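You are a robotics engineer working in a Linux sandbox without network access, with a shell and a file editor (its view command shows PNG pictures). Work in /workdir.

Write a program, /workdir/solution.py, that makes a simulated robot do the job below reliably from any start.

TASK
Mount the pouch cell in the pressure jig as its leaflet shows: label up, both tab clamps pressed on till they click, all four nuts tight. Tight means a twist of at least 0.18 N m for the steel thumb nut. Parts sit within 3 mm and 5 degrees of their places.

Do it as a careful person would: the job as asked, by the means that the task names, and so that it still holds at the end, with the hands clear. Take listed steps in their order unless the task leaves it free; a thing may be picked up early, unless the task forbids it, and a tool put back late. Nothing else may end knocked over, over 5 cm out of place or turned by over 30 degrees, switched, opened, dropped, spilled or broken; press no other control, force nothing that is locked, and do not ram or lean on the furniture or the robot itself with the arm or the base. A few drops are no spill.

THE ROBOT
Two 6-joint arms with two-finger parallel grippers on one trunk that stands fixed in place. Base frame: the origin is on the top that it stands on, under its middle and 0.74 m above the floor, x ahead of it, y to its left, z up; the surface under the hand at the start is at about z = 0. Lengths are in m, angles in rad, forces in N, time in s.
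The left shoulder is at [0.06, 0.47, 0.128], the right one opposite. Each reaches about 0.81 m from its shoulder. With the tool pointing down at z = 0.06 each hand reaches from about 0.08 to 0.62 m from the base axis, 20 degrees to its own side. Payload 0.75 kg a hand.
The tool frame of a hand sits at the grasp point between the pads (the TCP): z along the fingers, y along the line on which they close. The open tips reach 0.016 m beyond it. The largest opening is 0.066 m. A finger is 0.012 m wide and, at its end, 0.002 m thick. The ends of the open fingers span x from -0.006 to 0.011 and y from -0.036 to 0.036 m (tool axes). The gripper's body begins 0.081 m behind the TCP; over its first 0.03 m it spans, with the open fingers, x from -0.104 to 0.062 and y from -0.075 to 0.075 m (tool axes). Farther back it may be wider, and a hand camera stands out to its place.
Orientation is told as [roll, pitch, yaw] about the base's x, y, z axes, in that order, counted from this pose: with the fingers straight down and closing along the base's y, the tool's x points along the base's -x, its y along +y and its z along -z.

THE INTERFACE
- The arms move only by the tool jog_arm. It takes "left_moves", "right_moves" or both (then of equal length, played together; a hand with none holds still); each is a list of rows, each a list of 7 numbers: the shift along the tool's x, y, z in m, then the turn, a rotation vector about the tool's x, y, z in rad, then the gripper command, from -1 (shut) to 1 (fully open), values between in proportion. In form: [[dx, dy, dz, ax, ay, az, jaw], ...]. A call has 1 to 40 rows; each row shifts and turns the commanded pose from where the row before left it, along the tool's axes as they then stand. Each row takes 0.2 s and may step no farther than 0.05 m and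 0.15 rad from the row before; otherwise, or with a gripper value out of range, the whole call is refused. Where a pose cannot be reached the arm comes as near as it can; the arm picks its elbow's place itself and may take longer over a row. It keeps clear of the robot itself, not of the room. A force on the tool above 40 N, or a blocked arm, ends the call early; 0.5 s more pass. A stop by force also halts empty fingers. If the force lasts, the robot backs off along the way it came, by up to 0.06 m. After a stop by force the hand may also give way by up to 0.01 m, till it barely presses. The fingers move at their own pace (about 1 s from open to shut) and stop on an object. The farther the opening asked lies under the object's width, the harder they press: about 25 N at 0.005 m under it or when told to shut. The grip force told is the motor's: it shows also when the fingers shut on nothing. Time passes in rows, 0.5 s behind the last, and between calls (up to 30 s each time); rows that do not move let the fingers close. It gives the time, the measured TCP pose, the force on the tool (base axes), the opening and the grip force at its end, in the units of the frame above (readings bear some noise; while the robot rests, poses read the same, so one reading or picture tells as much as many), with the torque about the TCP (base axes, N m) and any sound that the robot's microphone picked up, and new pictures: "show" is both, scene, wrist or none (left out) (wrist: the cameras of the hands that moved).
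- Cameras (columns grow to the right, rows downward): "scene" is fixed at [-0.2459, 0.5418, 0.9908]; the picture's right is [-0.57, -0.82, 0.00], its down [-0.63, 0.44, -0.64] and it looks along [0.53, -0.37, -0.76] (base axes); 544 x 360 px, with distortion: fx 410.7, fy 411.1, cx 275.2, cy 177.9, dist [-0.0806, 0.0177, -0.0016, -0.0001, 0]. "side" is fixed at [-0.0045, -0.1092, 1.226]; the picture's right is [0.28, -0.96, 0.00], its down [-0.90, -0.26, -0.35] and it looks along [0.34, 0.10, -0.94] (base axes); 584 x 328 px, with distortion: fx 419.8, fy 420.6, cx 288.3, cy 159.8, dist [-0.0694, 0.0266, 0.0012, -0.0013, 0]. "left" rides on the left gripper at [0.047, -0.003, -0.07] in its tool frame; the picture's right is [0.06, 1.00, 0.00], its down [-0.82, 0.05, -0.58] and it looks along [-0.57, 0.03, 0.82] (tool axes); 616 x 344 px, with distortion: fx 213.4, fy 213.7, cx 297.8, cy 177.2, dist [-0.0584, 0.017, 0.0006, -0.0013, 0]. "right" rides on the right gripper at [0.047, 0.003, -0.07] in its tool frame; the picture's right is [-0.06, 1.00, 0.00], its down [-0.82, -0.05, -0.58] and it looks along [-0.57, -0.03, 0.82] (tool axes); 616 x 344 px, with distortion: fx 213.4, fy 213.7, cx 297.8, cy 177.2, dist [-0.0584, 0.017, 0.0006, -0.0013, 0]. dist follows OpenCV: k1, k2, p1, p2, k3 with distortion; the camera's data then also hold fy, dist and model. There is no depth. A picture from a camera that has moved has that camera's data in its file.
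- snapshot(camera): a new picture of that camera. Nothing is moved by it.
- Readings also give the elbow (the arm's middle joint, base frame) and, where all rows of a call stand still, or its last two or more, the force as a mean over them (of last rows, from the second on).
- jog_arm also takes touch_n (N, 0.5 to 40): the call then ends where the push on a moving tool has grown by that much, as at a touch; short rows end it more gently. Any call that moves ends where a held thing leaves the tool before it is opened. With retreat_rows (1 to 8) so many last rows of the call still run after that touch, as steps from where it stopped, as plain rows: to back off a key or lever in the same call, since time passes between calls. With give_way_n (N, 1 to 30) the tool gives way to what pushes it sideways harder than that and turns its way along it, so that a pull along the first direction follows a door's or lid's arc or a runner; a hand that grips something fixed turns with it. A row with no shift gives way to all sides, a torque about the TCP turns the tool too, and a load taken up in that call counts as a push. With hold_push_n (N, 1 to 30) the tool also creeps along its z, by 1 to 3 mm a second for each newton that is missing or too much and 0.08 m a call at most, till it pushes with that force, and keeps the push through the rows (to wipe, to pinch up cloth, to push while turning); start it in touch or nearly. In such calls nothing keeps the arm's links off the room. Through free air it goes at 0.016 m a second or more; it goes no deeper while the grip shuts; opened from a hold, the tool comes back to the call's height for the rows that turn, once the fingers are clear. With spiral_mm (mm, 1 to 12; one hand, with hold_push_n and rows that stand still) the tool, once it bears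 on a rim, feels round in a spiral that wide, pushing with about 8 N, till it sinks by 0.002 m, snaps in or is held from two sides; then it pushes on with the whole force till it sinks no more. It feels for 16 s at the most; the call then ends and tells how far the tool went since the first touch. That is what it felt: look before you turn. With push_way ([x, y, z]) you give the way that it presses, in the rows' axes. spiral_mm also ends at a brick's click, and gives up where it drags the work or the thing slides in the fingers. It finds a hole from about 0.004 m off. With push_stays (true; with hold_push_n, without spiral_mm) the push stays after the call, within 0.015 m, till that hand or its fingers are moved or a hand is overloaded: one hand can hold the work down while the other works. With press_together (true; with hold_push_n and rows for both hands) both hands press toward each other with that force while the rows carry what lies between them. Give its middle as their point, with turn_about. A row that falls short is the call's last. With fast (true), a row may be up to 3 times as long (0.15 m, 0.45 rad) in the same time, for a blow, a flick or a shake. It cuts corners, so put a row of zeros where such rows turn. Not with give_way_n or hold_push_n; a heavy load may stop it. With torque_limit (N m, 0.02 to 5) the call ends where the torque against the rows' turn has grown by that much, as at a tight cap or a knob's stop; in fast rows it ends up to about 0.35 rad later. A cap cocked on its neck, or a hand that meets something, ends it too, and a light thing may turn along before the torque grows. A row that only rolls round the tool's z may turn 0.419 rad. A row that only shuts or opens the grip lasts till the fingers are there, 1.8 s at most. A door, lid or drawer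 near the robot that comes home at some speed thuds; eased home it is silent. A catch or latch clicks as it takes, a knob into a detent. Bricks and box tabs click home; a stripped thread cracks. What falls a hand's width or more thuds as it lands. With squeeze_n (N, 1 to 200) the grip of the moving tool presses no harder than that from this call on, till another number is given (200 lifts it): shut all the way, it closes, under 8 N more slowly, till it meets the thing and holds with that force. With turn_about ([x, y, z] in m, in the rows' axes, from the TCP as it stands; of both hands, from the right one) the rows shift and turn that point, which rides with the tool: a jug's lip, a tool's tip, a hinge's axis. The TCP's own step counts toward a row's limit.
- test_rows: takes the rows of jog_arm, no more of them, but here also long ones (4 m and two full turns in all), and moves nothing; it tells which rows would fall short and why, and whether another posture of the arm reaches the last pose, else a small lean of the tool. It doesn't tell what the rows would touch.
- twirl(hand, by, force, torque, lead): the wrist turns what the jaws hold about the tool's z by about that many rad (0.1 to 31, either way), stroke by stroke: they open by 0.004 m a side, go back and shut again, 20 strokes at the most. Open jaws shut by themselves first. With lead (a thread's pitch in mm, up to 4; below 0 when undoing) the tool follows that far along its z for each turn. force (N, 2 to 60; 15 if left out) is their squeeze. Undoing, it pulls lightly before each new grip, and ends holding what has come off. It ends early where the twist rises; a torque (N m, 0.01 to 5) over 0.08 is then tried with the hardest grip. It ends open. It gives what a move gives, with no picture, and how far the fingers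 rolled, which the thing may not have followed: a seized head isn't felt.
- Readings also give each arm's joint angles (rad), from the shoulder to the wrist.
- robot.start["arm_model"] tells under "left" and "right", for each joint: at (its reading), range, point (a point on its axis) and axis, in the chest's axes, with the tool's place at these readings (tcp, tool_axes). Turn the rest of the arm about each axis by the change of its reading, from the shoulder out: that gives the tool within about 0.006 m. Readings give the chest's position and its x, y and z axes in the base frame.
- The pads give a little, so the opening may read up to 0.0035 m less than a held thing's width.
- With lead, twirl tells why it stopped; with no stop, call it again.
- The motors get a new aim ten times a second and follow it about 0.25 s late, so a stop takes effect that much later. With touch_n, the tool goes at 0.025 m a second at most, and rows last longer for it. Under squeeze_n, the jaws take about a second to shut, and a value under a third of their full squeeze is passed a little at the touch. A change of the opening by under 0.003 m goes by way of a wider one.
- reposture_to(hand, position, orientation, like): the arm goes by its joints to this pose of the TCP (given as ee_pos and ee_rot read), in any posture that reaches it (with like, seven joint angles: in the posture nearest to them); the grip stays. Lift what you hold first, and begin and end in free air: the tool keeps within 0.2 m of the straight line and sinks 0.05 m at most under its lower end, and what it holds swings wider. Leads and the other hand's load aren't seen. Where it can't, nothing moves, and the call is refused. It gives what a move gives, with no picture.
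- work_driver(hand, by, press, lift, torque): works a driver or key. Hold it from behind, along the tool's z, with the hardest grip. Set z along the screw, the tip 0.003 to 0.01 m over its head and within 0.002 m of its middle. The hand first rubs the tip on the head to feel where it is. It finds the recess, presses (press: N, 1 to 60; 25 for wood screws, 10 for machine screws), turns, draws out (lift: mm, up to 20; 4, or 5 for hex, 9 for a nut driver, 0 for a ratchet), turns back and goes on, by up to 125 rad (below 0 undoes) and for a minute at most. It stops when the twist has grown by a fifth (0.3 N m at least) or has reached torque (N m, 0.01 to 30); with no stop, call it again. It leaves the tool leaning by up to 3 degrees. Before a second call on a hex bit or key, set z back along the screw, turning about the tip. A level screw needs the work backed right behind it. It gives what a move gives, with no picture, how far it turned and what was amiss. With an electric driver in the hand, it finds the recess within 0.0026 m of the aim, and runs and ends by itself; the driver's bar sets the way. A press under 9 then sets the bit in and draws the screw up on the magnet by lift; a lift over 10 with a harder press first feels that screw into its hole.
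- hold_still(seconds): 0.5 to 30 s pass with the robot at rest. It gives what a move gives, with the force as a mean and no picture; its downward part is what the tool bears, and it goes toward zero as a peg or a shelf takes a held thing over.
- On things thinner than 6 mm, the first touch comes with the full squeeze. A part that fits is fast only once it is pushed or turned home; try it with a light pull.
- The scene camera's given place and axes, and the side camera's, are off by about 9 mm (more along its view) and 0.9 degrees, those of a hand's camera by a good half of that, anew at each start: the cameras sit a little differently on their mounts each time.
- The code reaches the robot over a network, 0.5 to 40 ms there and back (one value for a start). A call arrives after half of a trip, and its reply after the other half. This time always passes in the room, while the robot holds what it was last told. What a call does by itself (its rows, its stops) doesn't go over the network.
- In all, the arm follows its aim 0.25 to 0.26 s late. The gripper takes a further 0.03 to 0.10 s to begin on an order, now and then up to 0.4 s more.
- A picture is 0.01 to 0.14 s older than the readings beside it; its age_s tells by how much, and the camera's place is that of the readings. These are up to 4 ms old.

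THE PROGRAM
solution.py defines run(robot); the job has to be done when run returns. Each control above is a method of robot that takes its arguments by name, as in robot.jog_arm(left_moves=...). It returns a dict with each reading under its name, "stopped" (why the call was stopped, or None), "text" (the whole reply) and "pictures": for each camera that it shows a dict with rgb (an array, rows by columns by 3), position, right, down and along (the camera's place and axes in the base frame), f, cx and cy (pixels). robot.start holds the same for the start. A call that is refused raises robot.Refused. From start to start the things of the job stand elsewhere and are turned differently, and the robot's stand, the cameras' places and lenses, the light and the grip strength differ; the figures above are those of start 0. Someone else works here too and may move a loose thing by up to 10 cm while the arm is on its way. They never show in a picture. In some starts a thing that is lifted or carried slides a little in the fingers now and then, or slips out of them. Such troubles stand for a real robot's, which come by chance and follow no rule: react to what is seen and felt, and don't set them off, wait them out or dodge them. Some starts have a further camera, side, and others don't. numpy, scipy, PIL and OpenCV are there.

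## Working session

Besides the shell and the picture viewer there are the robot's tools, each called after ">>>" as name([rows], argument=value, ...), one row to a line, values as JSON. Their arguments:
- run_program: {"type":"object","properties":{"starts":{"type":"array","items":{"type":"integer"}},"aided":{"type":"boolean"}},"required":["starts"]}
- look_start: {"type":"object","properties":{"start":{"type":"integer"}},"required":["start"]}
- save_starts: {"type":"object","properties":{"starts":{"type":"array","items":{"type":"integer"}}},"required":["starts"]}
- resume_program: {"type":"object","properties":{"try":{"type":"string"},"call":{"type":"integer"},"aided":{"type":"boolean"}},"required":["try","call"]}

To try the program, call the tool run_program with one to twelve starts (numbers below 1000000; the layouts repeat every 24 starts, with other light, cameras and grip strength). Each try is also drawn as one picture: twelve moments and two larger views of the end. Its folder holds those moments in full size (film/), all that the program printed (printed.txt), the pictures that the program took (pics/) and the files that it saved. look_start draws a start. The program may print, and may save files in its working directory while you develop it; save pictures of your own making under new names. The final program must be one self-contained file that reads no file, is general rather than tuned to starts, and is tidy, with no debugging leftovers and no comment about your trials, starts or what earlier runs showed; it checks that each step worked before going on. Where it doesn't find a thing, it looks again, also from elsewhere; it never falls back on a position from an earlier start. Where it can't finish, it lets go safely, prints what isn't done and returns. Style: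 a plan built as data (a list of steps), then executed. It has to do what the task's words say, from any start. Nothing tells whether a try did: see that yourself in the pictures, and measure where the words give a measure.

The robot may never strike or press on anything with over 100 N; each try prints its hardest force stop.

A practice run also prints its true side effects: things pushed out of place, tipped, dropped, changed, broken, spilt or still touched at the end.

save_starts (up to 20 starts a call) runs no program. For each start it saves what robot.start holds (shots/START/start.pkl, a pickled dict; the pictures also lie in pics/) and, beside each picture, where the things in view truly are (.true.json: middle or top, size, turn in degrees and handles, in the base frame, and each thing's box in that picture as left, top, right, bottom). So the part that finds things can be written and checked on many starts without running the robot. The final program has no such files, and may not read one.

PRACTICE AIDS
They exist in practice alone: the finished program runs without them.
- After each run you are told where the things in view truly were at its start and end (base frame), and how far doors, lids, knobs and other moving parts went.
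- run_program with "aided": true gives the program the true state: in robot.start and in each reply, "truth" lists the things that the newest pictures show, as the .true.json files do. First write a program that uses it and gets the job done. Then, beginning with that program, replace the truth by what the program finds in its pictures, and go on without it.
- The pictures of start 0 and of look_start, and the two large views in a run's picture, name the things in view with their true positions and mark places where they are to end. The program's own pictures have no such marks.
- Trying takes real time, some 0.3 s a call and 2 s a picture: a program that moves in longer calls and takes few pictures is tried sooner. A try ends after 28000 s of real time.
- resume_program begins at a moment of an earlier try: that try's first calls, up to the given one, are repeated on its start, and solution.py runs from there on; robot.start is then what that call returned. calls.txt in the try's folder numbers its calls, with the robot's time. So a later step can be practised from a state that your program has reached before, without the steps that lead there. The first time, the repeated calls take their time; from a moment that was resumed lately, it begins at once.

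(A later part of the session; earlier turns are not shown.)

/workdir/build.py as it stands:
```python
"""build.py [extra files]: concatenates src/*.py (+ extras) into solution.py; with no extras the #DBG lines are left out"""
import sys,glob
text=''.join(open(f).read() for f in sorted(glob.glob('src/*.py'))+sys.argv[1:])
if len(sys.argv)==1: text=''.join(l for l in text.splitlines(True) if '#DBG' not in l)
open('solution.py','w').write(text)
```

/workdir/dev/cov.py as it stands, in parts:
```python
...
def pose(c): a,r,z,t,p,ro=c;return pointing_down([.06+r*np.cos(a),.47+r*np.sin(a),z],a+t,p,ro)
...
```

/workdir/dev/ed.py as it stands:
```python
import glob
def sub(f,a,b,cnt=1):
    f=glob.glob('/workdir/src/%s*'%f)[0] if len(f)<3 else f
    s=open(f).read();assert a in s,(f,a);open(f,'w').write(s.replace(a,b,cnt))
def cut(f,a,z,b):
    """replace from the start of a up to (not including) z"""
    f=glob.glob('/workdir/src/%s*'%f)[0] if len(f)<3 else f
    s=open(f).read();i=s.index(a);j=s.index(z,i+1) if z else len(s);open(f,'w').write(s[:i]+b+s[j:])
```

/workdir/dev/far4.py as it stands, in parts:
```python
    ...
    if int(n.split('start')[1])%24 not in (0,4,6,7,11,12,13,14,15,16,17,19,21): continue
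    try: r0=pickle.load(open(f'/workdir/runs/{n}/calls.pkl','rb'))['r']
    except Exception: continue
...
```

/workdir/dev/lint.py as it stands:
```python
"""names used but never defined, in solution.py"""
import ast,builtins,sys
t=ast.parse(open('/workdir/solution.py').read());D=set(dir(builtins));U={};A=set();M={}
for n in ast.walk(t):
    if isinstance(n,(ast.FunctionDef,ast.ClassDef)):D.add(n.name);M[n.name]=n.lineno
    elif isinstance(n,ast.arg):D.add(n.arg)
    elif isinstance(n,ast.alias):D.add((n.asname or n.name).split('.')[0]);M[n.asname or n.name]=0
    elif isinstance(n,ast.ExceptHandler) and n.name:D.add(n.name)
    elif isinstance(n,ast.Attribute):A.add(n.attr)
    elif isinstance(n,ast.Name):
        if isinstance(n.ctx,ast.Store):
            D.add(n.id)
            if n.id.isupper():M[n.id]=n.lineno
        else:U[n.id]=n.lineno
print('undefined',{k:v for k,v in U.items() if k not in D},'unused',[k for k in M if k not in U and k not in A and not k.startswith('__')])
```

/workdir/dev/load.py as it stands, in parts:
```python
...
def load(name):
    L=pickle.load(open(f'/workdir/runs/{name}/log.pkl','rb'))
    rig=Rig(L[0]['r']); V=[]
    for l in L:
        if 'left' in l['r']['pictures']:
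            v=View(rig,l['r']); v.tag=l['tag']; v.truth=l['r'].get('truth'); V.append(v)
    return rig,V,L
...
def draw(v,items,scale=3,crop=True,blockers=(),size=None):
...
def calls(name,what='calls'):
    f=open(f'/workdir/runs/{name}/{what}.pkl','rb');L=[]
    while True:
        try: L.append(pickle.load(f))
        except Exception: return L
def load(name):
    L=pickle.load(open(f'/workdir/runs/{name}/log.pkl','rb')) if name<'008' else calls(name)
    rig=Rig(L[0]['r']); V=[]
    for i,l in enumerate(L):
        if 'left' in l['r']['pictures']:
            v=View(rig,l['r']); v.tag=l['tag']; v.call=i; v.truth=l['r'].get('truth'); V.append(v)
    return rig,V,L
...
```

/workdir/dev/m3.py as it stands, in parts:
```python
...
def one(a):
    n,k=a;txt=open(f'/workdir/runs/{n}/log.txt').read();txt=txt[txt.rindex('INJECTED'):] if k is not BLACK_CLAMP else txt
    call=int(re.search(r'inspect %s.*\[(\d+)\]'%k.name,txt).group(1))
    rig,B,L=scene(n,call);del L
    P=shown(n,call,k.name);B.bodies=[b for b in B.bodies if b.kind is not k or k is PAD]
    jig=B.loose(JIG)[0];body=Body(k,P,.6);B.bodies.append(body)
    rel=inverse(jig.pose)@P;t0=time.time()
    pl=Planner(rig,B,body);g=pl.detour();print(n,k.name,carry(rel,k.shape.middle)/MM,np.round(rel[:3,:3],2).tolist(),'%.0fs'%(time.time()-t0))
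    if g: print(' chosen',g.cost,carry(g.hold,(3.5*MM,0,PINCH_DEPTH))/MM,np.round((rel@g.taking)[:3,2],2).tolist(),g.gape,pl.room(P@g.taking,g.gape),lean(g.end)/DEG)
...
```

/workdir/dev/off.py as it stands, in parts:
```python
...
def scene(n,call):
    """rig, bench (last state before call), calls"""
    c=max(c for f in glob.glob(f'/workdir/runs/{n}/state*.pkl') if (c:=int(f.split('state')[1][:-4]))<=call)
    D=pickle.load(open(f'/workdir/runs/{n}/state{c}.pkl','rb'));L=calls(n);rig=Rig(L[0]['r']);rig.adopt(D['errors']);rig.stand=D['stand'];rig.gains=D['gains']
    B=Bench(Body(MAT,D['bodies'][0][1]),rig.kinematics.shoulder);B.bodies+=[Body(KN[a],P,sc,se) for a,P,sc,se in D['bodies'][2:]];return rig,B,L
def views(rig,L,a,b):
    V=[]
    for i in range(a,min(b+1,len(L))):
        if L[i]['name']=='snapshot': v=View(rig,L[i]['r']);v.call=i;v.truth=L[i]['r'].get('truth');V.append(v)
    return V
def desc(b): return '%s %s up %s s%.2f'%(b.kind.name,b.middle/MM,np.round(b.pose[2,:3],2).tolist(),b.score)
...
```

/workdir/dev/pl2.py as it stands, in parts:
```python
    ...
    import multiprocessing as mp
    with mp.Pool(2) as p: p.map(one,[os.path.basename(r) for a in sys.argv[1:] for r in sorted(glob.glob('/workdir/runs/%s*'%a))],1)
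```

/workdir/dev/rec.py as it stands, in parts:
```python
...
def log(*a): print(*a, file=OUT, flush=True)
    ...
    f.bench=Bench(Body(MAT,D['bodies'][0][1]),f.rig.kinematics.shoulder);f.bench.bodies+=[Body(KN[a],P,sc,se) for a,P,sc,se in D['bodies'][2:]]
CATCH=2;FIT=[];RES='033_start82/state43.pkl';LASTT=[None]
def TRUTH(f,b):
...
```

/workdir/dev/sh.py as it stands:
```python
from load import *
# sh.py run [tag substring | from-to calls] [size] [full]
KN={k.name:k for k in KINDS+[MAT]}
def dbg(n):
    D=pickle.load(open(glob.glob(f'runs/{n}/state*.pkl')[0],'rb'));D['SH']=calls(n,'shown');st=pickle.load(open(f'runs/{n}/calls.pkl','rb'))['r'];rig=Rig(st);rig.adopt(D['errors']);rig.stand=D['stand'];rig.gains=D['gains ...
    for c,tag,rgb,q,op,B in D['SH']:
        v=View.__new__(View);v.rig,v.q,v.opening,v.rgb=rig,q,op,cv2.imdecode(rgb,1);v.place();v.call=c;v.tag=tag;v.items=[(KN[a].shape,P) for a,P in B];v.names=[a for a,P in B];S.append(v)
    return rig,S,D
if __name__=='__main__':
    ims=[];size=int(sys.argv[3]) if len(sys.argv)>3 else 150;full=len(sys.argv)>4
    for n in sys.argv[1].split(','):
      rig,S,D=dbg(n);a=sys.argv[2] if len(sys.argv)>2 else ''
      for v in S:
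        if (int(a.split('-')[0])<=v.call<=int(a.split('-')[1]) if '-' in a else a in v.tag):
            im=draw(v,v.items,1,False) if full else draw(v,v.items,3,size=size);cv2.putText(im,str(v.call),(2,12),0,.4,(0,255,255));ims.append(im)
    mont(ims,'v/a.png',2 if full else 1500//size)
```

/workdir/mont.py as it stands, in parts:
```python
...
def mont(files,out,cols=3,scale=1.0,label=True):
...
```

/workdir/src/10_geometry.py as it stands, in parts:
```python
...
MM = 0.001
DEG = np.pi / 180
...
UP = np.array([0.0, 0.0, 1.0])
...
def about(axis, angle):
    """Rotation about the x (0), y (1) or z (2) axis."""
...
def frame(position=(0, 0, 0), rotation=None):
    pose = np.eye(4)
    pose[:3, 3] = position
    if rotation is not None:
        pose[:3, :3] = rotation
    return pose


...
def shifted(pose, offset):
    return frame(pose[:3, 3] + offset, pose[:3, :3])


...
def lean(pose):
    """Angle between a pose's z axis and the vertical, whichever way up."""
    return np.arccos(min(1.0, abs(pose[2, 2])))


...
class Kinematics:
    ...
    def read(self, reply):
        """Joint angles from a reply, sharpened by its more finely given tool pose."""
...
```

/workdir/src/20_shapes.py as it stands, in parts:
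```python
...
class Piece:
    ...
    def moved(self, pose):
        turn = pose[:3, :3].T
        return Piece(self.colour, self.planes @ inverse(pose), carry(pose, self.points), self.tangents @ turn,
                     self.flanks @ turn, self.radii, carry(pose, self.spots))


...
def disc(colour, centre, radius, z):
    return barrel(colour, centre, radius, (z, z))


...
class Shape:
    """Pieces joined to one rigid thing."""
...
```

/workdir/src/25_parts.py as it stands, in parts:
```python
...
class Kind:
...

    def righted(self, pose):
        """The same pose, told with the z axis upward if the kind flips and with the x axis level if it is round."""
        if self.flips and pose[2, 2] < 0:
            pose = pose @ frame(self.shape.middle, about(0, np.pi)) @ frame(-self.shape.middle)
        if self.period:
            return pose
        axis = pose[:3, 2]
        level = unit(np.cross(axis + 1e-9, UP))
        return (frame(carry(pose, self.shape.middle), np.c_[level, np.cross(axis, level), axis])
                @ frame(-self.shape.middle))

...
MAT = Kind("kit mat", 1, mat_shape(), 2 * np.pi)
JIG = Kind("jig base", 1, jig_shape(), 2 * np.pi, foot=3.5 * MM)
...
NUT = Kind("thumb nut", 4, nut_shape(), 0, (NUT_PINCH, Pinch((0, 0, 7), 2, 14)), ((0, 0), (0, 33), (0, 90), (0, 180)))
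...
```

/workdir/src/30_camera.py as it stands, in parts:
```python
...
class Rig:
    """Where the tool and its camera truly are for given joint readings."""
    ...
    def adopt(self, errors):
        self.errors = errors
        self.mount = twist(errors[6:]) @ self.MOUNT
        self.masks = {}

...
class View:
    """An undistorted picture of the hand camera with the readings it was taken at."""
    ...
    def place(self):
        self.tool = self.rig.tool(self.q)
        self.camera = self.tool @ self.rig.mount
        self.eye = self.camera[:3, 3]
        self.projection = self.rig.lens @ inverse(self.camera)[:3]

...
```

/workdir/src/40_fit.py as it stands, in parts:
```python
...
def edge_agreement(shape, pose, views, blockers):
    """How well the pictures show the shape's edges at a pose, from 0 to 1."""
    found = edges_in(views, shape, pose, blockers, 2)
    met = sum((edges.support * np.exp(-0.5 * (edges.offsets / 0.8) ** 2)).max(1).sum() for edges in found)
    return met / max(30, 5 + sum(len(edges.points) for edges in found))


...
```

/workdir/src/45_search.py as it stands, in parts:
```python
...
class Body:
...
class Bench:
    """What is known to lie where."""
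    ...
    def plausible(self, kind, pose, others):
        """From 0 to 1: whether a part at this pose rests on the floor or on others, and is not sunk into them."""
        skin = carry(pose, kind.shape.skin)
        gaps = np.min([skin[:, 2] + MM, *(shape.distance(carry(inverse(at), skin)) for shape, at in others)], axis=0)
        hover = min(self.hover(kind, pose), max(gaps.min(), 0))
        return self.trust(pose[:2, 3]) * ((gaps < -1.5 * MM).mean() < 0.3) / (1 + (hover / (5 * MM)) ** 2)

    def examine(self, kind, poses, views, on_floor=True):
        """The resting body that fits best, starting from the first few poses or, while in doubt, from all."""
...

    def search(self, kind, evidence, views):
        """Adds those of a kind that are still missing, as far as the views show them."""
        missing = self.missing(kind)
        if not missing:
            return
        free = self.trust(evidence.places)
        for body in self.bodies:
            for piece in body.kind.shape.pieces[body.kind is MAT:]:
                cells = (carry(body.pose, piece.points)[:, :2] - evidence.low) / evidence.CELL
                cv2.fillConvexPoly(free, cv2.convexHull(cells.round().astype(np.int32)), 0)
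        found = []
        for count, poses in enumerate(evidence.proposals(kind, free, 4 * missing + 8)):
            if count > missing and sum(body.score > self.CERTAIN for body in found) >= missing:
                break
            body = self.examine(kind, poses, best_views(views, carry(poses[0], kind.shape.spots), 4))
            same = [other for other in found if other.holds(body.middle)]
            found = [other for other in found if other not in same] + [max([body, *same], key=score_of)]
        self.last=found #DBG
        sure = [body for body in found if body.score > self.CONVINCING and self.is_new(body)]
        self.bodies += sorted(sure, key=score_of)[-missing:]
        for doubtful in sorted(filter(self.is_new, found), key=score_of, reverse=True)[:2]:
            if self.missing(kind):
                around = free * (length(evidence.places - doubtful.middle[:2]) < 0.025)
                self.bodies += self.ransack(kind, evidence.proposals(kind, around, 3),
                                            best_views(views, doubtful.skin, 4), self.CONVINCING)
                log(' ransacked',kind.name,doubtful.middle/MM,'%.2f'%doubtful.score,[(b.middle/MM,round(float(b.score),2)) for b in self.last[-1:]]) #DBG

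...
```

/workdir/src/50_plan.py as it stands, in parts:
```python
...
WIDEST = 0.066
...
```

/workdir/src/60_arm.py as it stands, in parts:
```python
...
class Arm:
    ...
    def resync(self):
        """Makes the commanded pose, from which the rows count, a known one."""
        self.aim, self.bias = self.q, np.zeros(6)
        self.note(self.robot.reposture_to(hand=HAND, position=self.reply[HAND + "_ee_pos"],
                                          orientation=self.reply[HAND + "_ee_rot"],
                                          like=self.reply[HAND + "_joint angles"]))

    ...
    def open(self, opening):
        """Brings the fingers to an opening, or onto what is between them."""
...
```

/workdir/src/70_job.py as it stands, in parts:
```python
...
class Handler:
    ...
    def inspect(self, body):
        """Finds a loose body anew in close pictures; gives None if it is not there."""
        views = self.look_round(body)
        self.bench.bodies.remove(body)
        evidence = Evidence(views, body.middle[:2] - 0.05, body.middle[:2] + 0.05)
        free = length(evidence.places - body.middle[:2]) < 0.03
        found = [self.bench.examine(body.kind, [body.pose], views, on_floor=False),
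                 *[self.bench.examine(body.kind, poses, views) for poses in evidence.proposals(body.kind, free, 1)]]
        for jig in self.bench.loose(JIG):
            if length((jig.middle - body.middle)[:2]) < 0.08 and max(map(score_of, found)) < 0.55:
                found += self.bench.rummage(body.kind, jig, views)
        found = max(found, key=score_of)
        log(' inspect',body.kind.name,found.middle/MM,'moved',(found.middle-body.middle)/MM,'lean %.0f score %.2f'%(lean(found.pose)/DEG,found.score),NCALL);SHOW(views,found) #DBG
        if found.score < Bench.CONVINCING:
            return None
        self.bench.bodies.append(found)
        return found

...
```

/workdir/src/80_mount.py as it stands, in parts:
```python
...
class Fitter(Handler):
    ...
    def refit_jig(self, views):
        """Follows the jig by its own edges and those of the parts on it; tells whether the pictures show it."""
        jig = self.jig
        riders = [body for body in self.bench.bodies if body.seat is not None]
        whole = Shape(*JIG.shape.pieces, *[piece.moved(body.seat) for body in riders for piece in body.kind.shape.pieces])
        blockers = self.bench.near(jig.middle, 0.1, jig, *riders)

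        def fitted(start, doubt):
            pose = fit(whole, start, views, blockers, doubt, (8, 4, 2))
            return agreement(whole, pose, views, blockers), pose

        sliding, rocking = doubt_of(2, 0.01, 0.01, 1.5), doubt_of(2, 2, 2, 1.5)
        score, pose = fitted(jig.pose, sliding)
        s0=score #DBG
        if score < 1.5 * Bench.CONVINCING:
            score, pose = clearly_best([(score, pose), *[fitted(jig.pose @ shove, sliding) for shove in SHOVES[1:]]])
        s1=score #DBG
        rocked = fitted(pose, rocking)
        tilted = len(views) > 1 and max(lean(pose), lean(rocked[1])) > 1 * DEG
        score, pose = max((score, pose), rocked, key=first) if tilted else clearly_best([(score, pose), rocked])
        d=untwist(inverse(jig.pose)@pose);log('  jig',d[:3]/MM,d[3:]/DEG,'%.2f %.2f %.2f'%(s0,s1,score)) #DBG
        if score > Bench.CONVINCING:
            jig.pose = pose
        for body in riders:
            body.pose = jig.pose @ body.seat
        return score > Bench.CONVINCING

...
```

View /workdir/v/a.png

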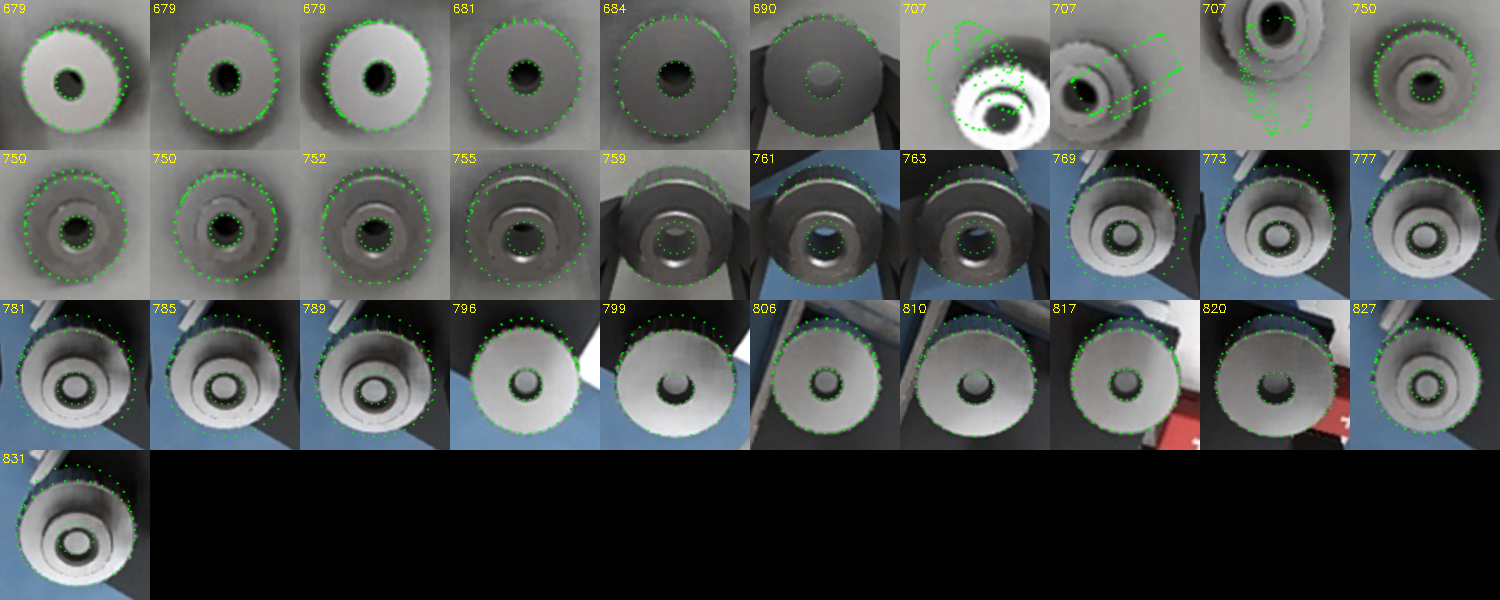

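```bash
cd /workdir/dev && cat /workdir/src/20_shapes.py | sed -n 1,175p; cat > m4.py <<'E'
from off import *
n='039_start127'
def shown(n,call,name):
    return [P for c,tag,rgb,q,op,B in calls(n,'shown') if c==call for a,P in B if a==name][0]
rig,B,L=scene(n,750);V=views(rig,L,744,750);P=shown(n,750,NUT.name);B.bodies=[b for b in B.bodies if b.kind is not NUT or b.seat is not None]
flip=frame(NUT.shape.middle,about(0,np.pi))@frame(-NUT.shape.middle);ims=[]
for Q in (P,P@flip,shifted(P@flip,2*MM*UP)):
    b=B.examine(NUT,[Q],V,on_floor=False);print(desc(b),edge_agreement(NUT.shape,b.pose,V,[]),B.plausible(NUT,b.pose,[]));ims+=[draw(v,[(NUT.shape,b.pose)],6,size=160) for v in V]
mont(ims,'/workdir/v/a.png',9)
E
python m4.py
```

```text
# ---------------------------------------------------------------- shapes

# Ranges of hue (degrees), saturation and brightness in a picture balanced on the blue mat.
ANY = (-999, 999)
MAT_RGB = np.array([73, 100, 131])
COLOURS = {
    "red": ((-25, 8.5), (0.38, 9), (35, 999)),
    "orange": ((8.5, 19), (0.48, 9), (50, 999)),
    "copper": ((13, 31), (0.25, 9), (80, 999)),
    "amber": ((30, 44), (0.35, 9), (90, 999)),
    "brass": ((22, 62), (0.25, 9), (20, 999)),
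    "yellow": ((41, 53), (0.5, 9), (50, 999)),
    "mat": ((205, 216.5), (0.3, 0.55), (60, 999)),
    "blue": ((217, 240), (0.36, 9), (15, 999)),
    "black": (ANY, ANY, (-99, 68)),
    "hole": (ANY, ANY, (-99, 72)),
    "steel": (ANY, (-9, 0.32), (40, 999)),
    "metal": (ANY, (-9, 0.22), (62, 999)),
    "mirror": (ANY, ANY, ANY),
    "white": (ANY, (-9, 0.3), (135, 999)),
}


def likeness(hsv, ranges):
    """How well colours fall into a colour's ranges, from 0 to 1."""
    ranges = np.float32(ranges)
    inside = np.minimum(hsv - ranges[..., 0], ranges[..., 1] - hsv) / np.float32([5, 0.14, 40])
    return np.clip(0.5 + np.minimum(np.minimum(inside[..., 0], inside[..., 1]), inside[..., 2]), 0, 1)


@dataclass
class Piece:
    """A convex solid or a flat mark, sampled along its edges and over its faces."""
    colour: str
    planes: np.ndarray      # bounding planes; none for a flat mark
    points: np.ndarray      # points on the edges
    tangents: np.ndarray    # the edge's direction at each point
    flanks: np.ndarray      # the normals of the two faces that meet there
    radii: np.ndarray       # not zero for a point of a cylinder's axis that stands for its side
    spots: np.ndarray       # points on the faces

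    def moved(self, pose):
        turn = pose[:3, :3].T
        return Piece(self.colour, self.planes @ inverse(pose), carry(pose, self.points), self.tangents @ turn,
                     self.flanks @ turn, self.radii, carry(pose, self.spots))


def fractions(size, step):
    count = max(1, int(size / step + 0.63))
    return ((np.arange(count) + 0.5) / count)[:, None]


def face_spots(a, b, c, d):
    step = np.clip(np.sqrt(length(b - a) * length(d - a)) / 5, 2 * MM, 8 * MM)
    along, across = fractions(length(b - a), step), fractions(length(d - a), step)[:, None]
    return ((a + along * (b - a)) * (1 - across) + (d + along * (c - d)) * across).reshape(-1, 3)


def face_planes(bottom, top):
    corners = np.vstack([bottom, bottom[:1], top[:1]])
    normals = np.vstack([unit(np.cross(np.roll(bottom, -1, 0) - bottom, top - bottom)), -UP, UP])
    return np.c_[normals, -(normals * corners).sum(1)]


def rectangle(x, y, z):
    (x0, x1), (y0, y1) = sorted(x), sorted(y)
    return MM * np.array([[x0, y0, z], [x1, y0, z], [x1, y1, z], [x0, y1, z]])


def block(colour, x, y, z, top=None):
    """A box from its ranges in mm; `top` gives other x and y ranges at the upper end."""
    bottom, top = rectangle(x, y, z[0]), rectangle(*(top or (x, y)), z[1])
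    lines, flanks, faces, planes = list(zip(top, np.roll(top, -1, 0))), [(UP, -UP)] * 4, [top], np.zeros((0, 4))
    if z[1] > z[0]:
        planes = face_planes(bottom, top)
        sides = planes[:4, :3]
        lines += [*zip(bottom, np.roll(bottom, -1, 0)), *zip(bottom, top)]
        flanks = [*zip(sides, [UP] * 4), *zip(sides, [-UP] * 4), *zip(sides, np.roll(sides, 1, 0))]
        faces += [bottom, *zip(bottom, np.roll(bottom, -1, 0), np.roll(top, -1, 0), top)]
    runs = [a + fractions(length(b - a), 2 * MM + length(b - a) / 60) * (b - a) for a, b in lines]
    counts = [len(run) for run in runs]
    return Piece(colour, planes, np.vstack(runs), np.repeat([unit(b - a) for a, b in lines], counts, axis=0),
                 np.repeat(flanks, counts, axis=0), np.zeros(sum(counts)),
                 np.vstack([face_spots(*face) for face in faces]))


def spokes(count):
    angles = np.arange(count) * 2 * np.pi / count
    return np.c_[np.cos(angles), np.sin(angles), np.zeros(count)]


def barrel(colour, centre, radius, z):
    """An upright cylinder from its middle, radius and range of height in mm."""
    rim = spokes(4 * int(3.1 + radius / 2.5))
    bottom, top, radius = MM * np.r_[centre, z[0]], MM * np.r_[centre, z[1]], MM * radius
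    lid = radius * (0.3 * spokes(4) if colour == "hole" else np.vstack([0.5 * spokes(5), 0.75 * rim[::2]]))
    if z[1] == z[0]:
        return Piece(colour, np.zeros((0, 4)), top + radius * rim, np.cross(UP, rim),
                     np.array([(UP, -UP)] * len(rim)), np.zeros(len(rim)), top + lid)
    axis = bottom + fractions(length(top - bottom), 3 * MM) * (top - bottom)
    ring = radius * spokes(12)
    return Piece(colour, face_planes(bottom + ring, top + ring),
                 np.vstack([bottom + radius * rim, top + radius * rim, axis, axis]),
                 np.vstack([np.cross(UP, rim)] * 2 + [UP] * 2 * len(axis)),
                 np.array([(side, end) for end in (-UP, UP) for side in rim] + [(UP, -UP)] * 2 * len(axis)),
                 np.repeat([0, radius, -radius], [2 * len(rim), len(axis), len(axis)]),
                 np.vstack([bottom + lid, top + lid, (axis[::2, None] + ring).reshape(-1, 3)]))


def patch(colour, x, y, z):
    return block(colour, x, y, (z, z))


def disc(colour, centre, radius, z):
    return barrel(colour, centre, radius, (z, z))


def span(middle, half):
    return middle - half, middle + half


class Shape:
    """Pieces joined to one rigid thing."""

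    def __init__(self, *pieces):
        self.pieces = pieces
        for name in ("planes", "points", "tangents", "flanks", "radii"):
            setattr(self, name, np.concatenate([getattr(piece, name) for piece in pieces]))
        counts = [len(piece.points) for piece in pieces]
        self.middles = np.repeat([piece.points.mean(0) for piece in pieces], counts, axis=0)
        self.paints = np.repeat(np.float32([COLOURS[piece.colour] for piece in pieces]), counts, axis=0)
        self.firsts = np.cumsum([0] + [len(piece.planes) for piece in pieces if len(piece.planes)])[:-1]
        spots = [piece.spots[~painted_over(piece.spots, pieces[i + 1:])] for i, piece in enumerate(pieces)]
        colours = np.repeat([piece.colour for piece in pieces], [len(group) for group in spots])
        self.spots, self.colours = np.vstack(spots)[colours != "mirror"], colours[colours != "mirror"]
        self.skin = np.vstack([self.points[self.radii == 0], *spots])
        self.middle = pieces[0].points.mean(0)
        self.top = self.skin[:, 2].max() * UP
        self.size = length(self.skin).max()

    def heights(self, points):
        return (points @ self.planes[:, :3].T + self.planes[:, 3]).astype(np.float32)

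    def distance(self, points):
        """About how far points lie outside the shape."""
        return np.maximum.reduceat(self.heights(points), self.firsts, axis=1).min(1)

    def hides(self, points, eye):
        """Whether the shape stands between each point and the eye."""
        here, there = self.heights(points) + np.float32(0.1 * MM), self.heights(eye)
        crossing = here / (here - there + np.float32(1e-12))
        enters = np.where(here > 0, np.where(there > 0, np.float32(2), crossing), 0)
        leaves = np.where((here <= 0) & (there > 0), crossing, 1)
        return (np.maximum.reduceat(enters, self.firsts, axis=1)
                < np.minimum.reduceat(leaves, self.firsts, axis=1)).any(1)

    def outline(self, eye):
        """The edge points, with those of cylinders where the eye sees their sides."""
        toward = (eye - self.points) * [1, 1, 0]
        sine = np.clip(np.abs(self.radii) / np.maximum(length(toward), 1e-6), 0, 1)[:, None]
        toward = unit(toward)
        return (self.points + np.abs(self.radii)[:, None] * sine * toward
                + self.radii[:, None] * np.sqrt(1 - sine ** 2) * toward[:, [1, 0, 2]] * [-1, 1, 0])


def painted_over(spots, later_pieces):
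    """Which spots lie under one of the flat marks among the later pieces."""
    covered = np.zeros(len(spots), bool)
    for piece in later_pieces:
        if not len(piece.planes):
            low, high = piece.points.min(0) - 0.6 * MM, piece.points.max(0) + 0.6 * MM
            covered |= ((spots > low) & (spots < high)).all(1)
    return covered
thumb nut [131.  -22.4   8.7] up [0.0, -0.0, 1.0] s0.52 0.5258268560452567 0.9995961410126819
thumb nut [131.4 -22.    5.5] up [0.0, -0.0, -1.0] s0.57 0.5790534140381425 0.9969540484396907
thumb nut [131.4 -22.    5.5] up [0.0, -0.0, -1.0] s0.57 0.585221012557351 0.9969967748635294
```

```bash
cd /workdir/dev && cat > m5.py <<'E'
from off import *
import re
flip=frame(NUT.shape.middle,about(0,np.pi))@frame(-NUT.shape.middle)
COL=Shape(disc('mirror',(0,0),8.5,0))
def one(n):
    txt=open(f'/workdir/runs/{n}/log.txt').read();C=[int(c) for c in re.findall(r'inspect thumb nut.*\[(\d+)\]',txt)]
    D=pickle.load(open(glob.glob(f'/workdir/runs/{n}/state*.pkl')[0],'rb'));st=pickle.load(open(f'/workdir/runs/{n}/calls.pkl','rb'))['r'];rig=Rig(st);rig.adopt(D['errors']);rig.stand=D['stand'];rig.gains=D['gains']
    B=Bench(Body(MAT,D['bodies'][0][1]),rig.kinematics.shoulder);SH=calls(n,'shown');out=[]
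    for call in C:
        V=[]
        for c,tag,rgb,q,op,bs in SH:
            if c==call: v=View.__new__(View);v.rig,v.q,v.opening,v.rgb=rig,q,op,cv2.imdecode(rgb,1);v.place();V.append(v);P=bs[0][1]
        if lean(P)>50*DEG: continue
        both=[B.examine(NUT,[Q],V,on_floor=False) for Q in (P,P@flip)];dn,up=sorted(both,key=lambda b:b.pose[2,2])
        out.append((n,call,round(P[2,2],2),round(up.score,2),round(dn.score,2),round(edge_agreement(COL,dn.pose,V,[]),2),draw(V[1],[(COL,dn.pose),(NUT.shape,up.pose)][:1]+[(Shape(disc('mirror',(0,0),16,4)),dn.pose)],4,size=125)))
    return out
import multiprocessing as mp
with mp.Pool(2) as p: R=sum(p.map(one,[os.path.basename(r) for a in ('033','034','035','039') for r in sorted(glob.glob('/workdir/runs/%s*'%a)) if os.path.exists(r+'/shown.pkl') and glob.glob(r+'/state*.pkl')],1),[])
R.sort(key=lambda r:-r[5]);print(len(R));ims=[]
for r in R[:24]: print(*r[:6]);ims.append(r[6])
print(np.percentile([r[5] for r in R],[10,50,90])*100,[r[:6] for r in R if r[2]<0])
mont(ims,'/workdir/v/a.png',12)
E
OMP_NUM_THREADS=1 python m5.py
```

```text
134
039_start127 750 1.0 0.55 0.55 0.47
035_start85 639 0.82 0.39 0.2 0.16
039_start122 566 0.8 0.6 0.36 0.14
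035_start76 652 0.88 0.6 0.38 0.07
039_start122 490 1.0 0.61 0.32 0.07
039_start124 717 0.88 0.65 0.4 0.07
035_start77 598 1.0 0.61 0.37 0.04
035_start87 454 1.0 0.74 0.43 0.03
039_start124 742 1.0 0.66 0.35 0.03
039_start125 627 1.0 0.67 0.38 0.03
039_start126 673 1.0 0.66 0.42 0.03
039_start127 607 1.0 0.73 0.47 0.03
039_start127 629 1.0 0.64 0.34 0.03
035_start76 494 1.0 0.66 0.37 0.02
035_start76 673 1.0 0.59 0.34 0.02
035_start77 450 1.0 0.63 0.38 0.02
035_start78 611 1.0 0.66 0.38 0.02
035_start79 460 1.0 0.74 0.45 0.02
035_start79 482 1.0 0.64 0.39 0.02
035_start79 532 1.0 0.74 0.49 0.02
035_start79 585 1.0 0.74 0.44 0.02
035_start80 489 1.0 0.71 0.46 0.02
035_start80 542 1.0 0.6 0.38 0.02
035_start80 593 1.0 0.7 0.38 0.02
[1. 2. 2.] []
```

```bash
cd /workdir/dev && cat > e1.py <<'E'
from ed import *
sub('25','''@dataclass
class Pinch:''','''def collar_shape():
    return Shape(disc("mirror", (0, 0), 8.5, 0))


@dataclass
class Pinch:''')
sub('25','''    def righted(self, pose):''','''    def overturned(self, pose):
        return pose @ frame(self.shape.middle, about(0, np.pi)) @ frame(-self.shape.middle)

    def righted(self, pose):''')
sub('25','''            pose = pose @ frame(self.shape.middle, about(0, np.pi)) @ frame(-self.shape.middle)
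        if self.period''','''            pose = self.overturned(pose)
        if self.period''')
sub('45','''    def search(self, kind''','''    def sided(self, nut, views):
        """A nut with the side up that the pictures show; from above, only the rim of its collar tells."""
        def worth(body):
            return body.score + 0.6 * (body.pose[2, 2] < -0.5) * edge_agreement(collar_shape(), body.pose, views, [])

        return max(nut, self.examine(NUT, [NUT.overturned(nut.pose)], views, on_floor=False), key=worth)

    def search(self, kind''')
sub('70','''        found = max(found, key=score_of)
''','''        found = max(found, key=score_of)
        if body.kind is NUT:
            found = self.bench.sided(found, views)
''')
sub('80','''        whole = Shape(*JIG.shape.pieces, *[piece.moved(body.seat) for body in riders for piece in body.kind.shape.pieces])
''','''        whole = Shape(*JIG.shape.pieces,
                      *[piece.moved(body.seat) for body in riders for piece in body.kind.shape.pieces])
''')
sub('/workdir/dev/rec.py',"RES='033_start82/state43.pkl'","RES='039_start127/state673.pkl'")
E
python e1.py; cat > x_resync.py <<'E'

_BEGIN=BEGIN
def BEGIN(f,steps):
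    steps=_BEGIN(f,steps);f.arm.resync();f.arm.jaws=WIDEST;return steps[:1]
E
cd ..; python build.py dev/rec.py dev/x_resync.py; python dev/lint.py; awk '/== press on the red/{f=1} /== press on the black/{f=0} f' runs/039_start128/log.txt | cut -c1-160 | tail -32
```

```text
undefined {} unused ['LOG']
  jig [-0.5  0.   0. ] [0.  0.  0.2] 0.42 0.42 0.42
  hold [-0.2  0.1  0.1] [0.8 0.4 0.9] 0.51/0.51 n20 open 18.0 [277]
   settle 1.1 [ 0.1 -0.4 -0.1] bias [ 0.5 -0.2 -1.1]
   enter [0. 0.] [ 1.4 -1.8  4.4] [-3.0, 5.8, 6.4]
  hold [ 0.1 -0.5 -0.1] [-1.9 -0.1 -1.5] 0.45/0.45 n20 open 18.0 [284]
  bare 0.58
  jig [ 0.  -0.1 -0. ] [-0.  0.  0.] 0.37 0.37 0.37
   settle 0.9 [ 0.1  0.2 -0.3] bias [-0.5  0.5 -2.1]
   enter [0. 0.] [ 0.1 -2.3  4.4] [-0.8, 1.9, 11.9]
  hold [ 0.1  0.1 -0. ] [ 0.3 -0.5  0.2] 0.56/0.56 n20 open 18.0 [290]
  bare 0.56
  jig [-0.1 -0.1  0. ] [-0.  0.  0.] 0.40 0.40 0.40
   settle 0.8 [-0.2  0.1 -1. ] bias [-0.7  0.7 -1.6]
   enter [0.7 0. ] [ 1.6 -0.4  3.5] [-2.0, 5.1, 6.2]
  hold [-0.4 -0.   0.2] [-0.6  0.9  0.7] 0.41/0.41 n20 open 18.0 [295]
  bare 0.57
  jig [ 0.2 -0.1 -0. ] [-0.   0.  -0.1] 0.38 0.38 0.38
   settle 1.7 [-0.4 -0.7  0.2] bias [0.2 0.8 0.3]
   enter [0.  0.7] [ 0.7 -0.5  4. ] [-0.8, 3.3, 6.4]
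  hold [ 0.3 -0.3 -0.3] [-0.4 -0.6 -1.1] 0.54/0.54 n20 open 18.0 [304]
  bare 0.55
  jig [-0.1  0.2  0. ] [-0.  0. -0.] 0.39 0.39 0.39
   settle 0.8 [0.7 0.2 1. ] bias [-0.2  0.2 -0.5]
   enter [-0.7  0. ] [ 0.5 -0.4  2.6] [0.7, 1.6, 4.7]
   clip [0.2 0.2 0.6] [-2.1, 2.5, 5.1]
   clip + [0.2 0.3 0.5] [-3.2, 5.5, 8.8]
   clip + [-0.   0.1  0.2] [-1.2, 4.0, 11.9]
   clip + [-0.1 -0.1  0.2] [0.4, -1.1, 11.5]
  jig [ 0.1 -0.3 -0. ] [ 0.  -0.   0.1] 0.43 0.43 0.43
 VERIFY 1 [-0.7 -0.5  1.1] [-0.4  0.7  2.6] 0.46 [315]
   HEARD ['snap'] [319]
   pressed [ 0.8 -1.1  2.3] [0.0, -1.0, 14.3]
```

>>> resume_program(try="039_start127", call=707, aided=true)

```text
start 127: the program ran to its end; ended at 1412 s after 163 calls; force stops 0; side effects: none; picture: runs/040_start127/film.png
truly, at the start (base frame, m): jig base middle [0.297, 0.21, 0.056], turned -90.0 degrees; silicone pad middle [0.356, 0.428, 0.01], turned -41.0 degrees; silicone pad middle [0.257, 0.318, 0.01], turned 89.0 degrees; pouch cell middle [0.118, 0.238, 0.005], turned -87.0 degrees; pressure plate middle [0.455, 0.31, 0.02], turned -6.0 degrees; black top plate middle [0.491, 0.146, 0.021], turned 45.0 degrees; blue spring middle [0.191, -0.036, 0.015], turned -37.0 degrees; blue spring middle [0.196, 0.144, 0.015], turned -89.0 degrees; blue spring middle [0.314, -0.066, 0.021], turned 76.0 degrees; blue spring middle [0.216, 0.076, 0.021], turned -96.0 degrees; black tab clamp middle [0.397, -0.09, 0.01], turned 111.0 degrees; red tab clamp middle [0.489, 0.402, 0.016], turned -78.0 degrees; steel thumb nut middle [0.305, 0.115, 0.013], turned -4.0 degrees; steel thumb nut middle [0.085, 0.012, 0.007], turned 40.0 degrees; steel thumb nut middle [0.266, 0.045, 0.013], turned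 -98.0 degrees; steel thumb nut middle [0.402, 0.02, 0.013], turned 163.0 degrees
truly, at the end (base frame, m): jig base middle [0.297, 0.21, 0.056], turned -90.0 degrees; silicone pad middle [0.319, 0.21, 0.044], turned -90.0 degrees; silicone pad middle [0.32, 0.211, 0.026], turned 90.0 degrees; pouch cell middle [0.302, 0.21, 0.035], turned -90.0 degrees; pressure plate middle [0.32, 0.211, 0.061], turned -90.0 degrees; black top plate middle [0.32, 0.21, 0.101], turned 90.0 degrees; blue spring middle [0.29, 0.26, 0.071], turned -4.0 degrees; blue spring middle [0.35, 0.26, 0.071], turned -48.0 degrees; blue spring middle [0.29, 0.16, 0.071], turned 112.0 degrees; blue spring middle [0.35, 0.16, 0.071], turned -68.0 degrees; black tab clamp middle [0.251, 0.226, 0.041], turned -90.0 degrees; red tab clamp middle [0.251, 0.194, 0.041], turned -90.0 degrees; steel thumb nut middle [0.29, 0.16, 0.101], turned -126.0 degrees; steel thumb nut middle [0.35, 0.26, 0.101], turned -141.0 degrees; steel thumb nut middle [0.29, 0.26, 0.101], turned 80.0 degrees; steel thumb nut middle [0.35, 0.16, 0.101], turned 31.0 degrees
The cell is mounted.
```

```bash
cd /workdir; grep -v "^  jig\|\[\]$" runs/040_start127/log.txt | cut -c1-150 | head -50; python dev/sh.py 040_start127 670-835 125; awk '/== press on the red/{f=1} /== press on the black/{f=0} f' runs/039_start128/log.txt | cut -c1-160 | grep -v "^  jig\|bare\|settle" | head -48
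```

```text
== screw on nut 4 [673] 1131.9 06:49
 inspect thumb nut [55.7 12.2 10.4] moved [-29.6   0.3   1.1] lean 36 score 0.04 [680]
jig base [(array([297.4, 211.8]), 0.47)]
thumb nut [(array([130.6, -21.8]), 0.62)]
 inspect thumb nut [131.3 -21.8   5.7] moved [ 0.6  0.  -0. ] lean 0 score 0.55 [723]
 plan None (0.2, 0)
  confirm [-0.2 -0.6  0.1] 0.48
  confirm [ 0.2 -0.2  0.1] 0.35
   settle 0.7 [-0.3 -0.1 -0.4] bias [-0.4  0.3 -0.2]
  closed 26.9 29.6N
  hold [-0.2 -0.2 -0.4] [ 1.6 -0.7 -0. ] 0.56/0.56 n1 open 26.9 [732]
  hold [-0.   0.1 -0.4] [ 1.9 -0.3  0. ] 0.57/0.57 n1 open 26.9 [734]
 inspect thumb nut [130.4 100.3   5.7] moved [ 0.2  0.3 -1.1] lean 0 score 0.54 [744]
 plan None (5.6, 50)
  confirm [-1.2 -1.2 -0. ] 0.49
  confirm [-1.  -1.2  0.3] 0.47
   settle 0.9 [ 0.3 -0.5  1.5] bias [-2.1  0.4 -2.9]
  closed 26.8 29.5N
  hold [ 0.4  1.2 -0.9] [ 0.2 -0.6  0. ] 0.60/0.60 n1 open 26.8 [755]
  hold [-0.  -0.   0.3] [-0.8  0.2 -0. ] 0.59/0.59 n1 open 26.8 [757]
 inspect thumb nut [127.1  97.3  14.8] moved [-1.3 -3.4 -1.2] lean 89 score 0.40 [768]
 plan None (4.5, 51)
  confirm [ 0.1 -0.5 -0. ] 0.42
  confirm [-0.2 -0.   0.2] 0.29
   settle 0.9 [ 0.1  0.5 -0.5] bias [-0.1 -0.7  0.8]
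  closed 25.2 29.5N
  hold [ 0.5 -0.  -0.9] [-0.2 -1.4  0. ] 0.56/0.56 n1 open 25.2 [779]
  hold [-0.4  0.2  0.3] [ 0.4  1.4 -0. ] 0.62/0.62 n1 open 25.2 [781]
 inspect thumb nut [129.7  99.6   9.4] moved [-0.  -0.9 -1.5] lean 1 score 0.63 [791]
 plan 0.1 None
  confirm [0.1 0.1 0.2] 0.66
  confirm [-0.  -0.2  0.1] 0.56
   settle 0.7 [-0.   0.3 -0.7] bias [-0.2 -1.5  0.4]
  closed 26.9 29.5N
  hold [-0.1 -0.2  0.5] [-0.8  0.3  0. ] 0.65/0.65 n1 open 26.9 [800]
  hold [-0.  -0.   0.1] [-0.4 -0.1  0. ] 0.64/0.64 n1 open 26.9 [802]
  bare 0.51
  post [-0.9 -0.6 -0. ] 0.65 [802]
  hold [-0.2  0.2  0.3] [ 0.3  0.5 -0. ] 0.65/0.65 n1 open 26.9 [804]
   settle 0.7 [ 0.4 -0.3  0.2] bias [-0.1 -1.1  1.3]
   enter [0. 0.] [ 0.1 -0.2  1.2] [2.0, -0.3, 0.7]
   grip 26.9 29.0N [ 3.3 -0.   8.5] [1.6, -0.9, 0.1]
   turn [-50.  30.] 2.86 of 2.9 lim 0.12 False z 79.50 T 0.060 op 26.8 [3.6 0.1 7.9] [2.9, -1.3, -4.2]
   back [ 0.6 -0.1  0.6]
   nut [-0.1 -0.1 -0. ] z 78.9 0.67 [810] [(350, 260, 107, 174.0), (297, 210, 56, -90.0)]
   grip 26.8 29.4N [ 2.7 -0.  10.4] [-3.0, 1.3, 0.1]
   turn [-50.  30.] 5.49 of 5.5 lim 0.12 False z 78.93 T -0.030 op 26.8 [2.6 0.  9.4] [2.7, -1.9, 0.3]
   back [ 0.2 -0.1 -0.2]
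   nut [-0.1 -0.1 -0.1] z 77.7 0.68 [814] [(350, 260, 106, -140.0), (297, 210, 56, -90.0)]
   grip 26.6 29.7N [3.2 0.  9.6] [3.2, -2.0, 1.6]
== press on the red clamp [145] 237.5 05:28
 inspect red tab clamp [493.1 431.   21. ] moved [ 0.2 -0.1  0.4] lean 23 score 0.37 [151]
 plan 2.5 None
  confirm [ 0.2 -0.5  0.1] 0.29
  confirm [-0.2  0.1  0. ] 0.32
  closed 18.1 20.4N
  hold [-0.2 -0.2 -0.5] [ 5.   0.4 -0.3] 0.55/0.55 n20 open 18.1 [161]
  hold [-0.9  0.9  0.6] [1.7 2.1 1.5] 0.46/0.46 n20 open 18.1 [163]
  hold [-0.4  0.1  0.2] [-0.2  1.2  1. ] 0.45/0.45 n20 open 18.1 [165]
   enter [0. 0.] [ 1.  -1.2  5.3] [-3.3, 5.4, 8.7]
  hold [0.  0.3 0.7] [-1.1  0.2 -0.5] 0.44/0.44 n20 open 18.1 [170]
   enter [0. 0.] [ 0.9 -1.7  6.4] [-1.8, 2.8, 11.9]
  hold [-0.3  0.6  0.7] [-0.6  0.6  0.1] 0.47/0.47 n20 open 18.1 [174]
   enter [0.7 0. ] [ 1.5 -3.3  5.5] [0.8, -1.3, 4.9]
  hold [-0.4  0.6  0.9] [-0.8  0.7  1. ] 0.41/0.41 n20 open 18.1 [183]
   enter [0.  0.7] [ 0.8 -1.4  6.9] [-2.2, 2.6, 11.4]
  hold [0.1 0.2 0.5] [-1.  -0.1 -0.3] 0.40/0.40 n20 open 18.1 [190]
   enter [-0.7  0. ] [-1.  -3.   2.9] [1.0, -2.9, 1.7]
  hold [-0.1  0.3  0.3] [ 0.3 -0.2  0.3] 0.43/0.43 n20 open 18.1 [194]
   enter [-0.  -0.7] [ 0.3 -3.9  3.1] [1.3, -4.1, 7.9]
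  hold [-0.1  0.1  0.2] [-0.3  0.   0.2] 0.39/0.39 n20 open 18.1 [200]
   enter [1.4 0. ] [ 1.  -2.7  3.4] [-1.3, 0.3, 3.4]
  hold [0.5 0.1 0.1] [-0.6 -1.3 -1.3] 0.43/0.43 n20 open 18.1 [205]
   enter [0.7 1.2] [ 1.1 -2.2  3.3] [-1.2, 1.6, 6.8]
  hold [0.2 0.2 0.5] [-1.3 -0.6 -0.3] 0.41/0.41 n20 open 18.1 [210]
   enter [-0.7  1.2] [ 0.1 -2.4  3.2] [-1.2, 2.0, 7.6]
  hold [-0.   0.1  0.2] [-0.4 -0.1 -0. ] 0.44/0.44 n20 open 18.1 [214]
   enter [-1.4  0. ] [-1.  -2.6  3.4] [-1.5, 4.2, 3.0]
  hold [ 0.3 -0.   0. ] [-0.2 -0.7 -0.5] 0.45/0.45 n20 open 18.1 [218]
   enter [-0.7 -1.2] [-1.3 -2.9  3.1] [-1.5, 0.8, 6.7]
  hold [ 0.7 -0.2 -0.3] [ 0.4 -1.4 -0.9] 0.37/0.37 n20 open 18.1 [222]
   enter [ 0.7 -1.2] [ 0.7 -2.5  2.7] [-1.9, 3.5, 6.1]
   clip [ 1.2 -3.7  4.5] [-2.1, 2.6, 6.7]
   clip + [ 1.1 -3.7  4.5] [0.1, -1.3, 11.9]
   clip + [ 1.  -3.4  4.4] [-2.3, 0.9, 12.7]
   clip + [ 0.9 -3.5  3.4] [-0.8, -2.2, 18.1]
 VERIFY 1 [ 0.6 -2.4  0.9] [ 1.  -2.5  0.5] 0.11 [234]
 VERIFY 3 [-0.1  1.4  1.1] [-0.4 -1.2 -0.1] 0.11 [240]
TROUBLE press on the red clamp the red tab clamp does not sit on its place [240] ['clip_on', 'see_home']
 VERIFY 1 [ 0.   0.6 -0.3] [-0.6 -0.3  0.1] 0.05 [252]
 VERIFY 3 [-1.4  1.5  0.9] [-1.   2.8  1.4] 0.08 [258]
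 inspect red tab clamp [209.8 149.3  42.4] moved [-1.6 -5.3 -3.3] lean 4 score 0.44 [264]
 plan 1.0 None
  confirm [ 0.4 -0.1  0. ] 0.43
  confirm [-0.2 -0.1  0.1] 0.44
  closed 18.0 18.7N
  hold [-0.4  0.2  0.1] [4.8 1.1 1.4] 0.51/0.51 n20 open 18.0 [273]
  hold [ 0.   0.3 -0.1] [ 2.6  0.2 -0.8] 0.58/0.58 n1 open 18.0 [275]
```

View /workdir/v/a.png

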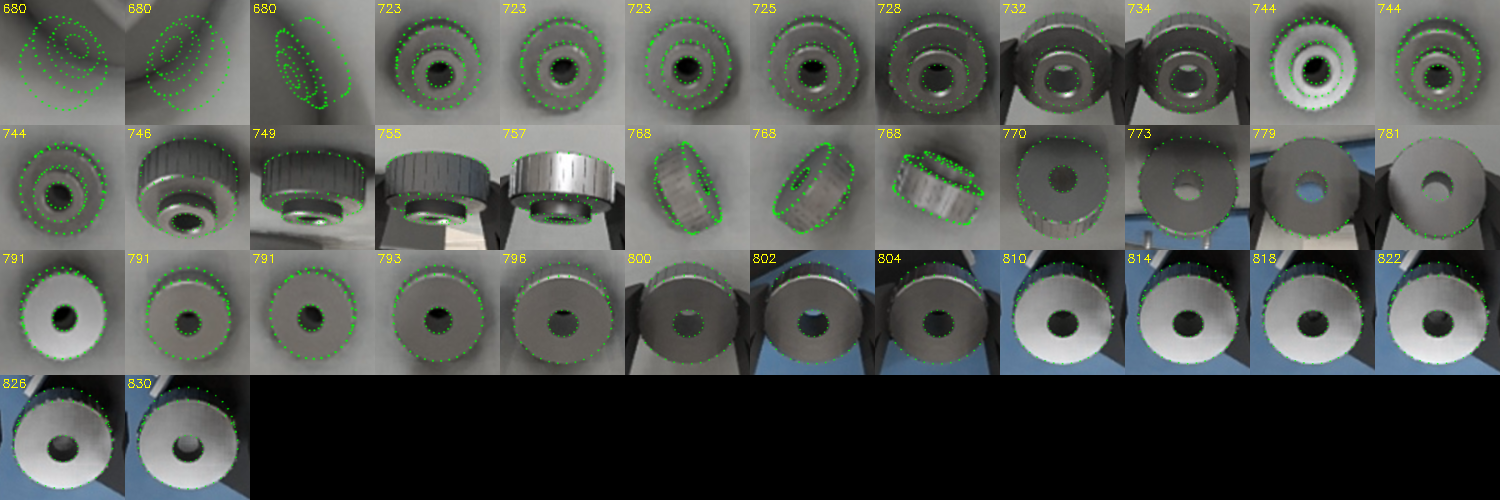

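```bash
cd /workdir && cat > dev/en.py <<'E'
import glob,re,sys,collections
S=collections.defaultdict(list)
for a in sys.argv[1:]:
  for f in sorted(glob.glob(f'/workdir/runs/{a}*/log.txt')):
    for part in open(f).read().split('== ')[1:]:
        name=re.sub(r' \d$','',part.split(' [')[0]);n=part.count('   enter')
        if n: S[name].append((n,f.split('/')[-2]))
for k,v in S.items(): print(k,sorted(collections.Counter(n for n,_ in v).items()),[(r,n) for n,r in v if n>3])
E
python dev/en.py 033 034 035 036 037 039; python dev/sh.py 039_start128 160-315 150; grep "^  jig" runs/039_start128/log.txt | head -12; python - <<'E'
import pickle,numpy as np,glob
np.set_printoptions(precision=3,suppress=True)
for f in sorted(glob.glob('/workdir/runs/039_start128/state*.pkl'),key=lambda f:int(f.split('state')[1][:-4]))[:8]:
    D=pickle.load(open(f,'rb'));P=[b[1] for b in D['bodies'] if b[0]=='jig base'][0];print(f[-12:],P[:3,3]*1e3,np.degrees(P[:2,2]))
print(D['errors'])
E
```

```text
press on the red clamp [(1, 45), (2, 2), (4, 4), (8, 1), (13, 1), (17, 1)] [('033_start92', 8), ('035_start80', 4), ('035_start93', 4), ('036_start104', 13), ('037_start116', 4), ('039_start128', 17), ('039_start131', 4)]
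press on the black clamp [(1, 50), (2, 5)] []
put on the pressure plate [(1, 48), (2, 1)] []
put on spring [(1, 196), (2, 1)] []
put on the top plate [(1, 45), (2, 1)] []
screw on nut [(1, 142), (2, 4)] []
  jig [ 0.3 -0.6 -1.2] [-0.4 -0.6 -0. ] 0.47 0.47 0.50
  jig [-0.3 -0.2 -0.1] [0.  0.1 0.1] 0.54 0.54 0.54
  jig [-0.1  0.   0. ] [-0.   0.  -0.1] 0.62 0.62 0.62
  jig [-0.  0.  0.] [ 0.  -0.   0.3] 0.55 0.55 0.55
  jig [-0.1  0.1  0. ] [-0.  -0.  -0.1] 0.58 0.58 0.58
  jig [-0.1  0.   0. ] [ 0.  -0.   0.1] 0.43 0.43 0.43
  jig [-0.3  0.1  0. ] [-0. -0. -0.] 0.44 0.44 0.44
  jig [ 0. -0. -0.] [ 0. -0.  0.] 0.43 0.43 0.43
  jig [ 0.2  0.  -0. ] [-0.  -0.  -0.1] 0.42 0.42 0.42
  jig [ 0.  -0.1 -0. ] [ 0. -0. -0.] 0.42 0.42 0.42
  jig [ 0.2 -0.5 -0. ] [ 0. -0.  0.] 0.42 0.42 0.42
  jig [-0.4  0.4  0. ] [-0.  -0.  -0.1] 0.42 0.42 0.42
/state43.pkl [198.862 226.934  18.914] [-3.461  0.204]
state114.pkl [198.455 226.811  18.819] [-3.385  0.174]
state145.pkl [198.196 226.945  18.819] [-3.385  0.171]
state321.pkl [198.121 226.563  19.039] [-3.457  0.036]
state348.pkl [197.791 226.487  19.039] [-3.457  0.036]
state377.pkl [198.106 226.413  19.04 ] [-3.457  0.036]
state405.pkl [197.788 226.298  19.04 ] [-3.457  0.033]
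state435.pkl [198.337 225.782  19.04 ] [-3.457  0.038]
[-0.     0.003 -0.007 -0.077  0.04  -0.011  0.004 -0.005 -0.008  0.005
  0.007  0.   ]
```

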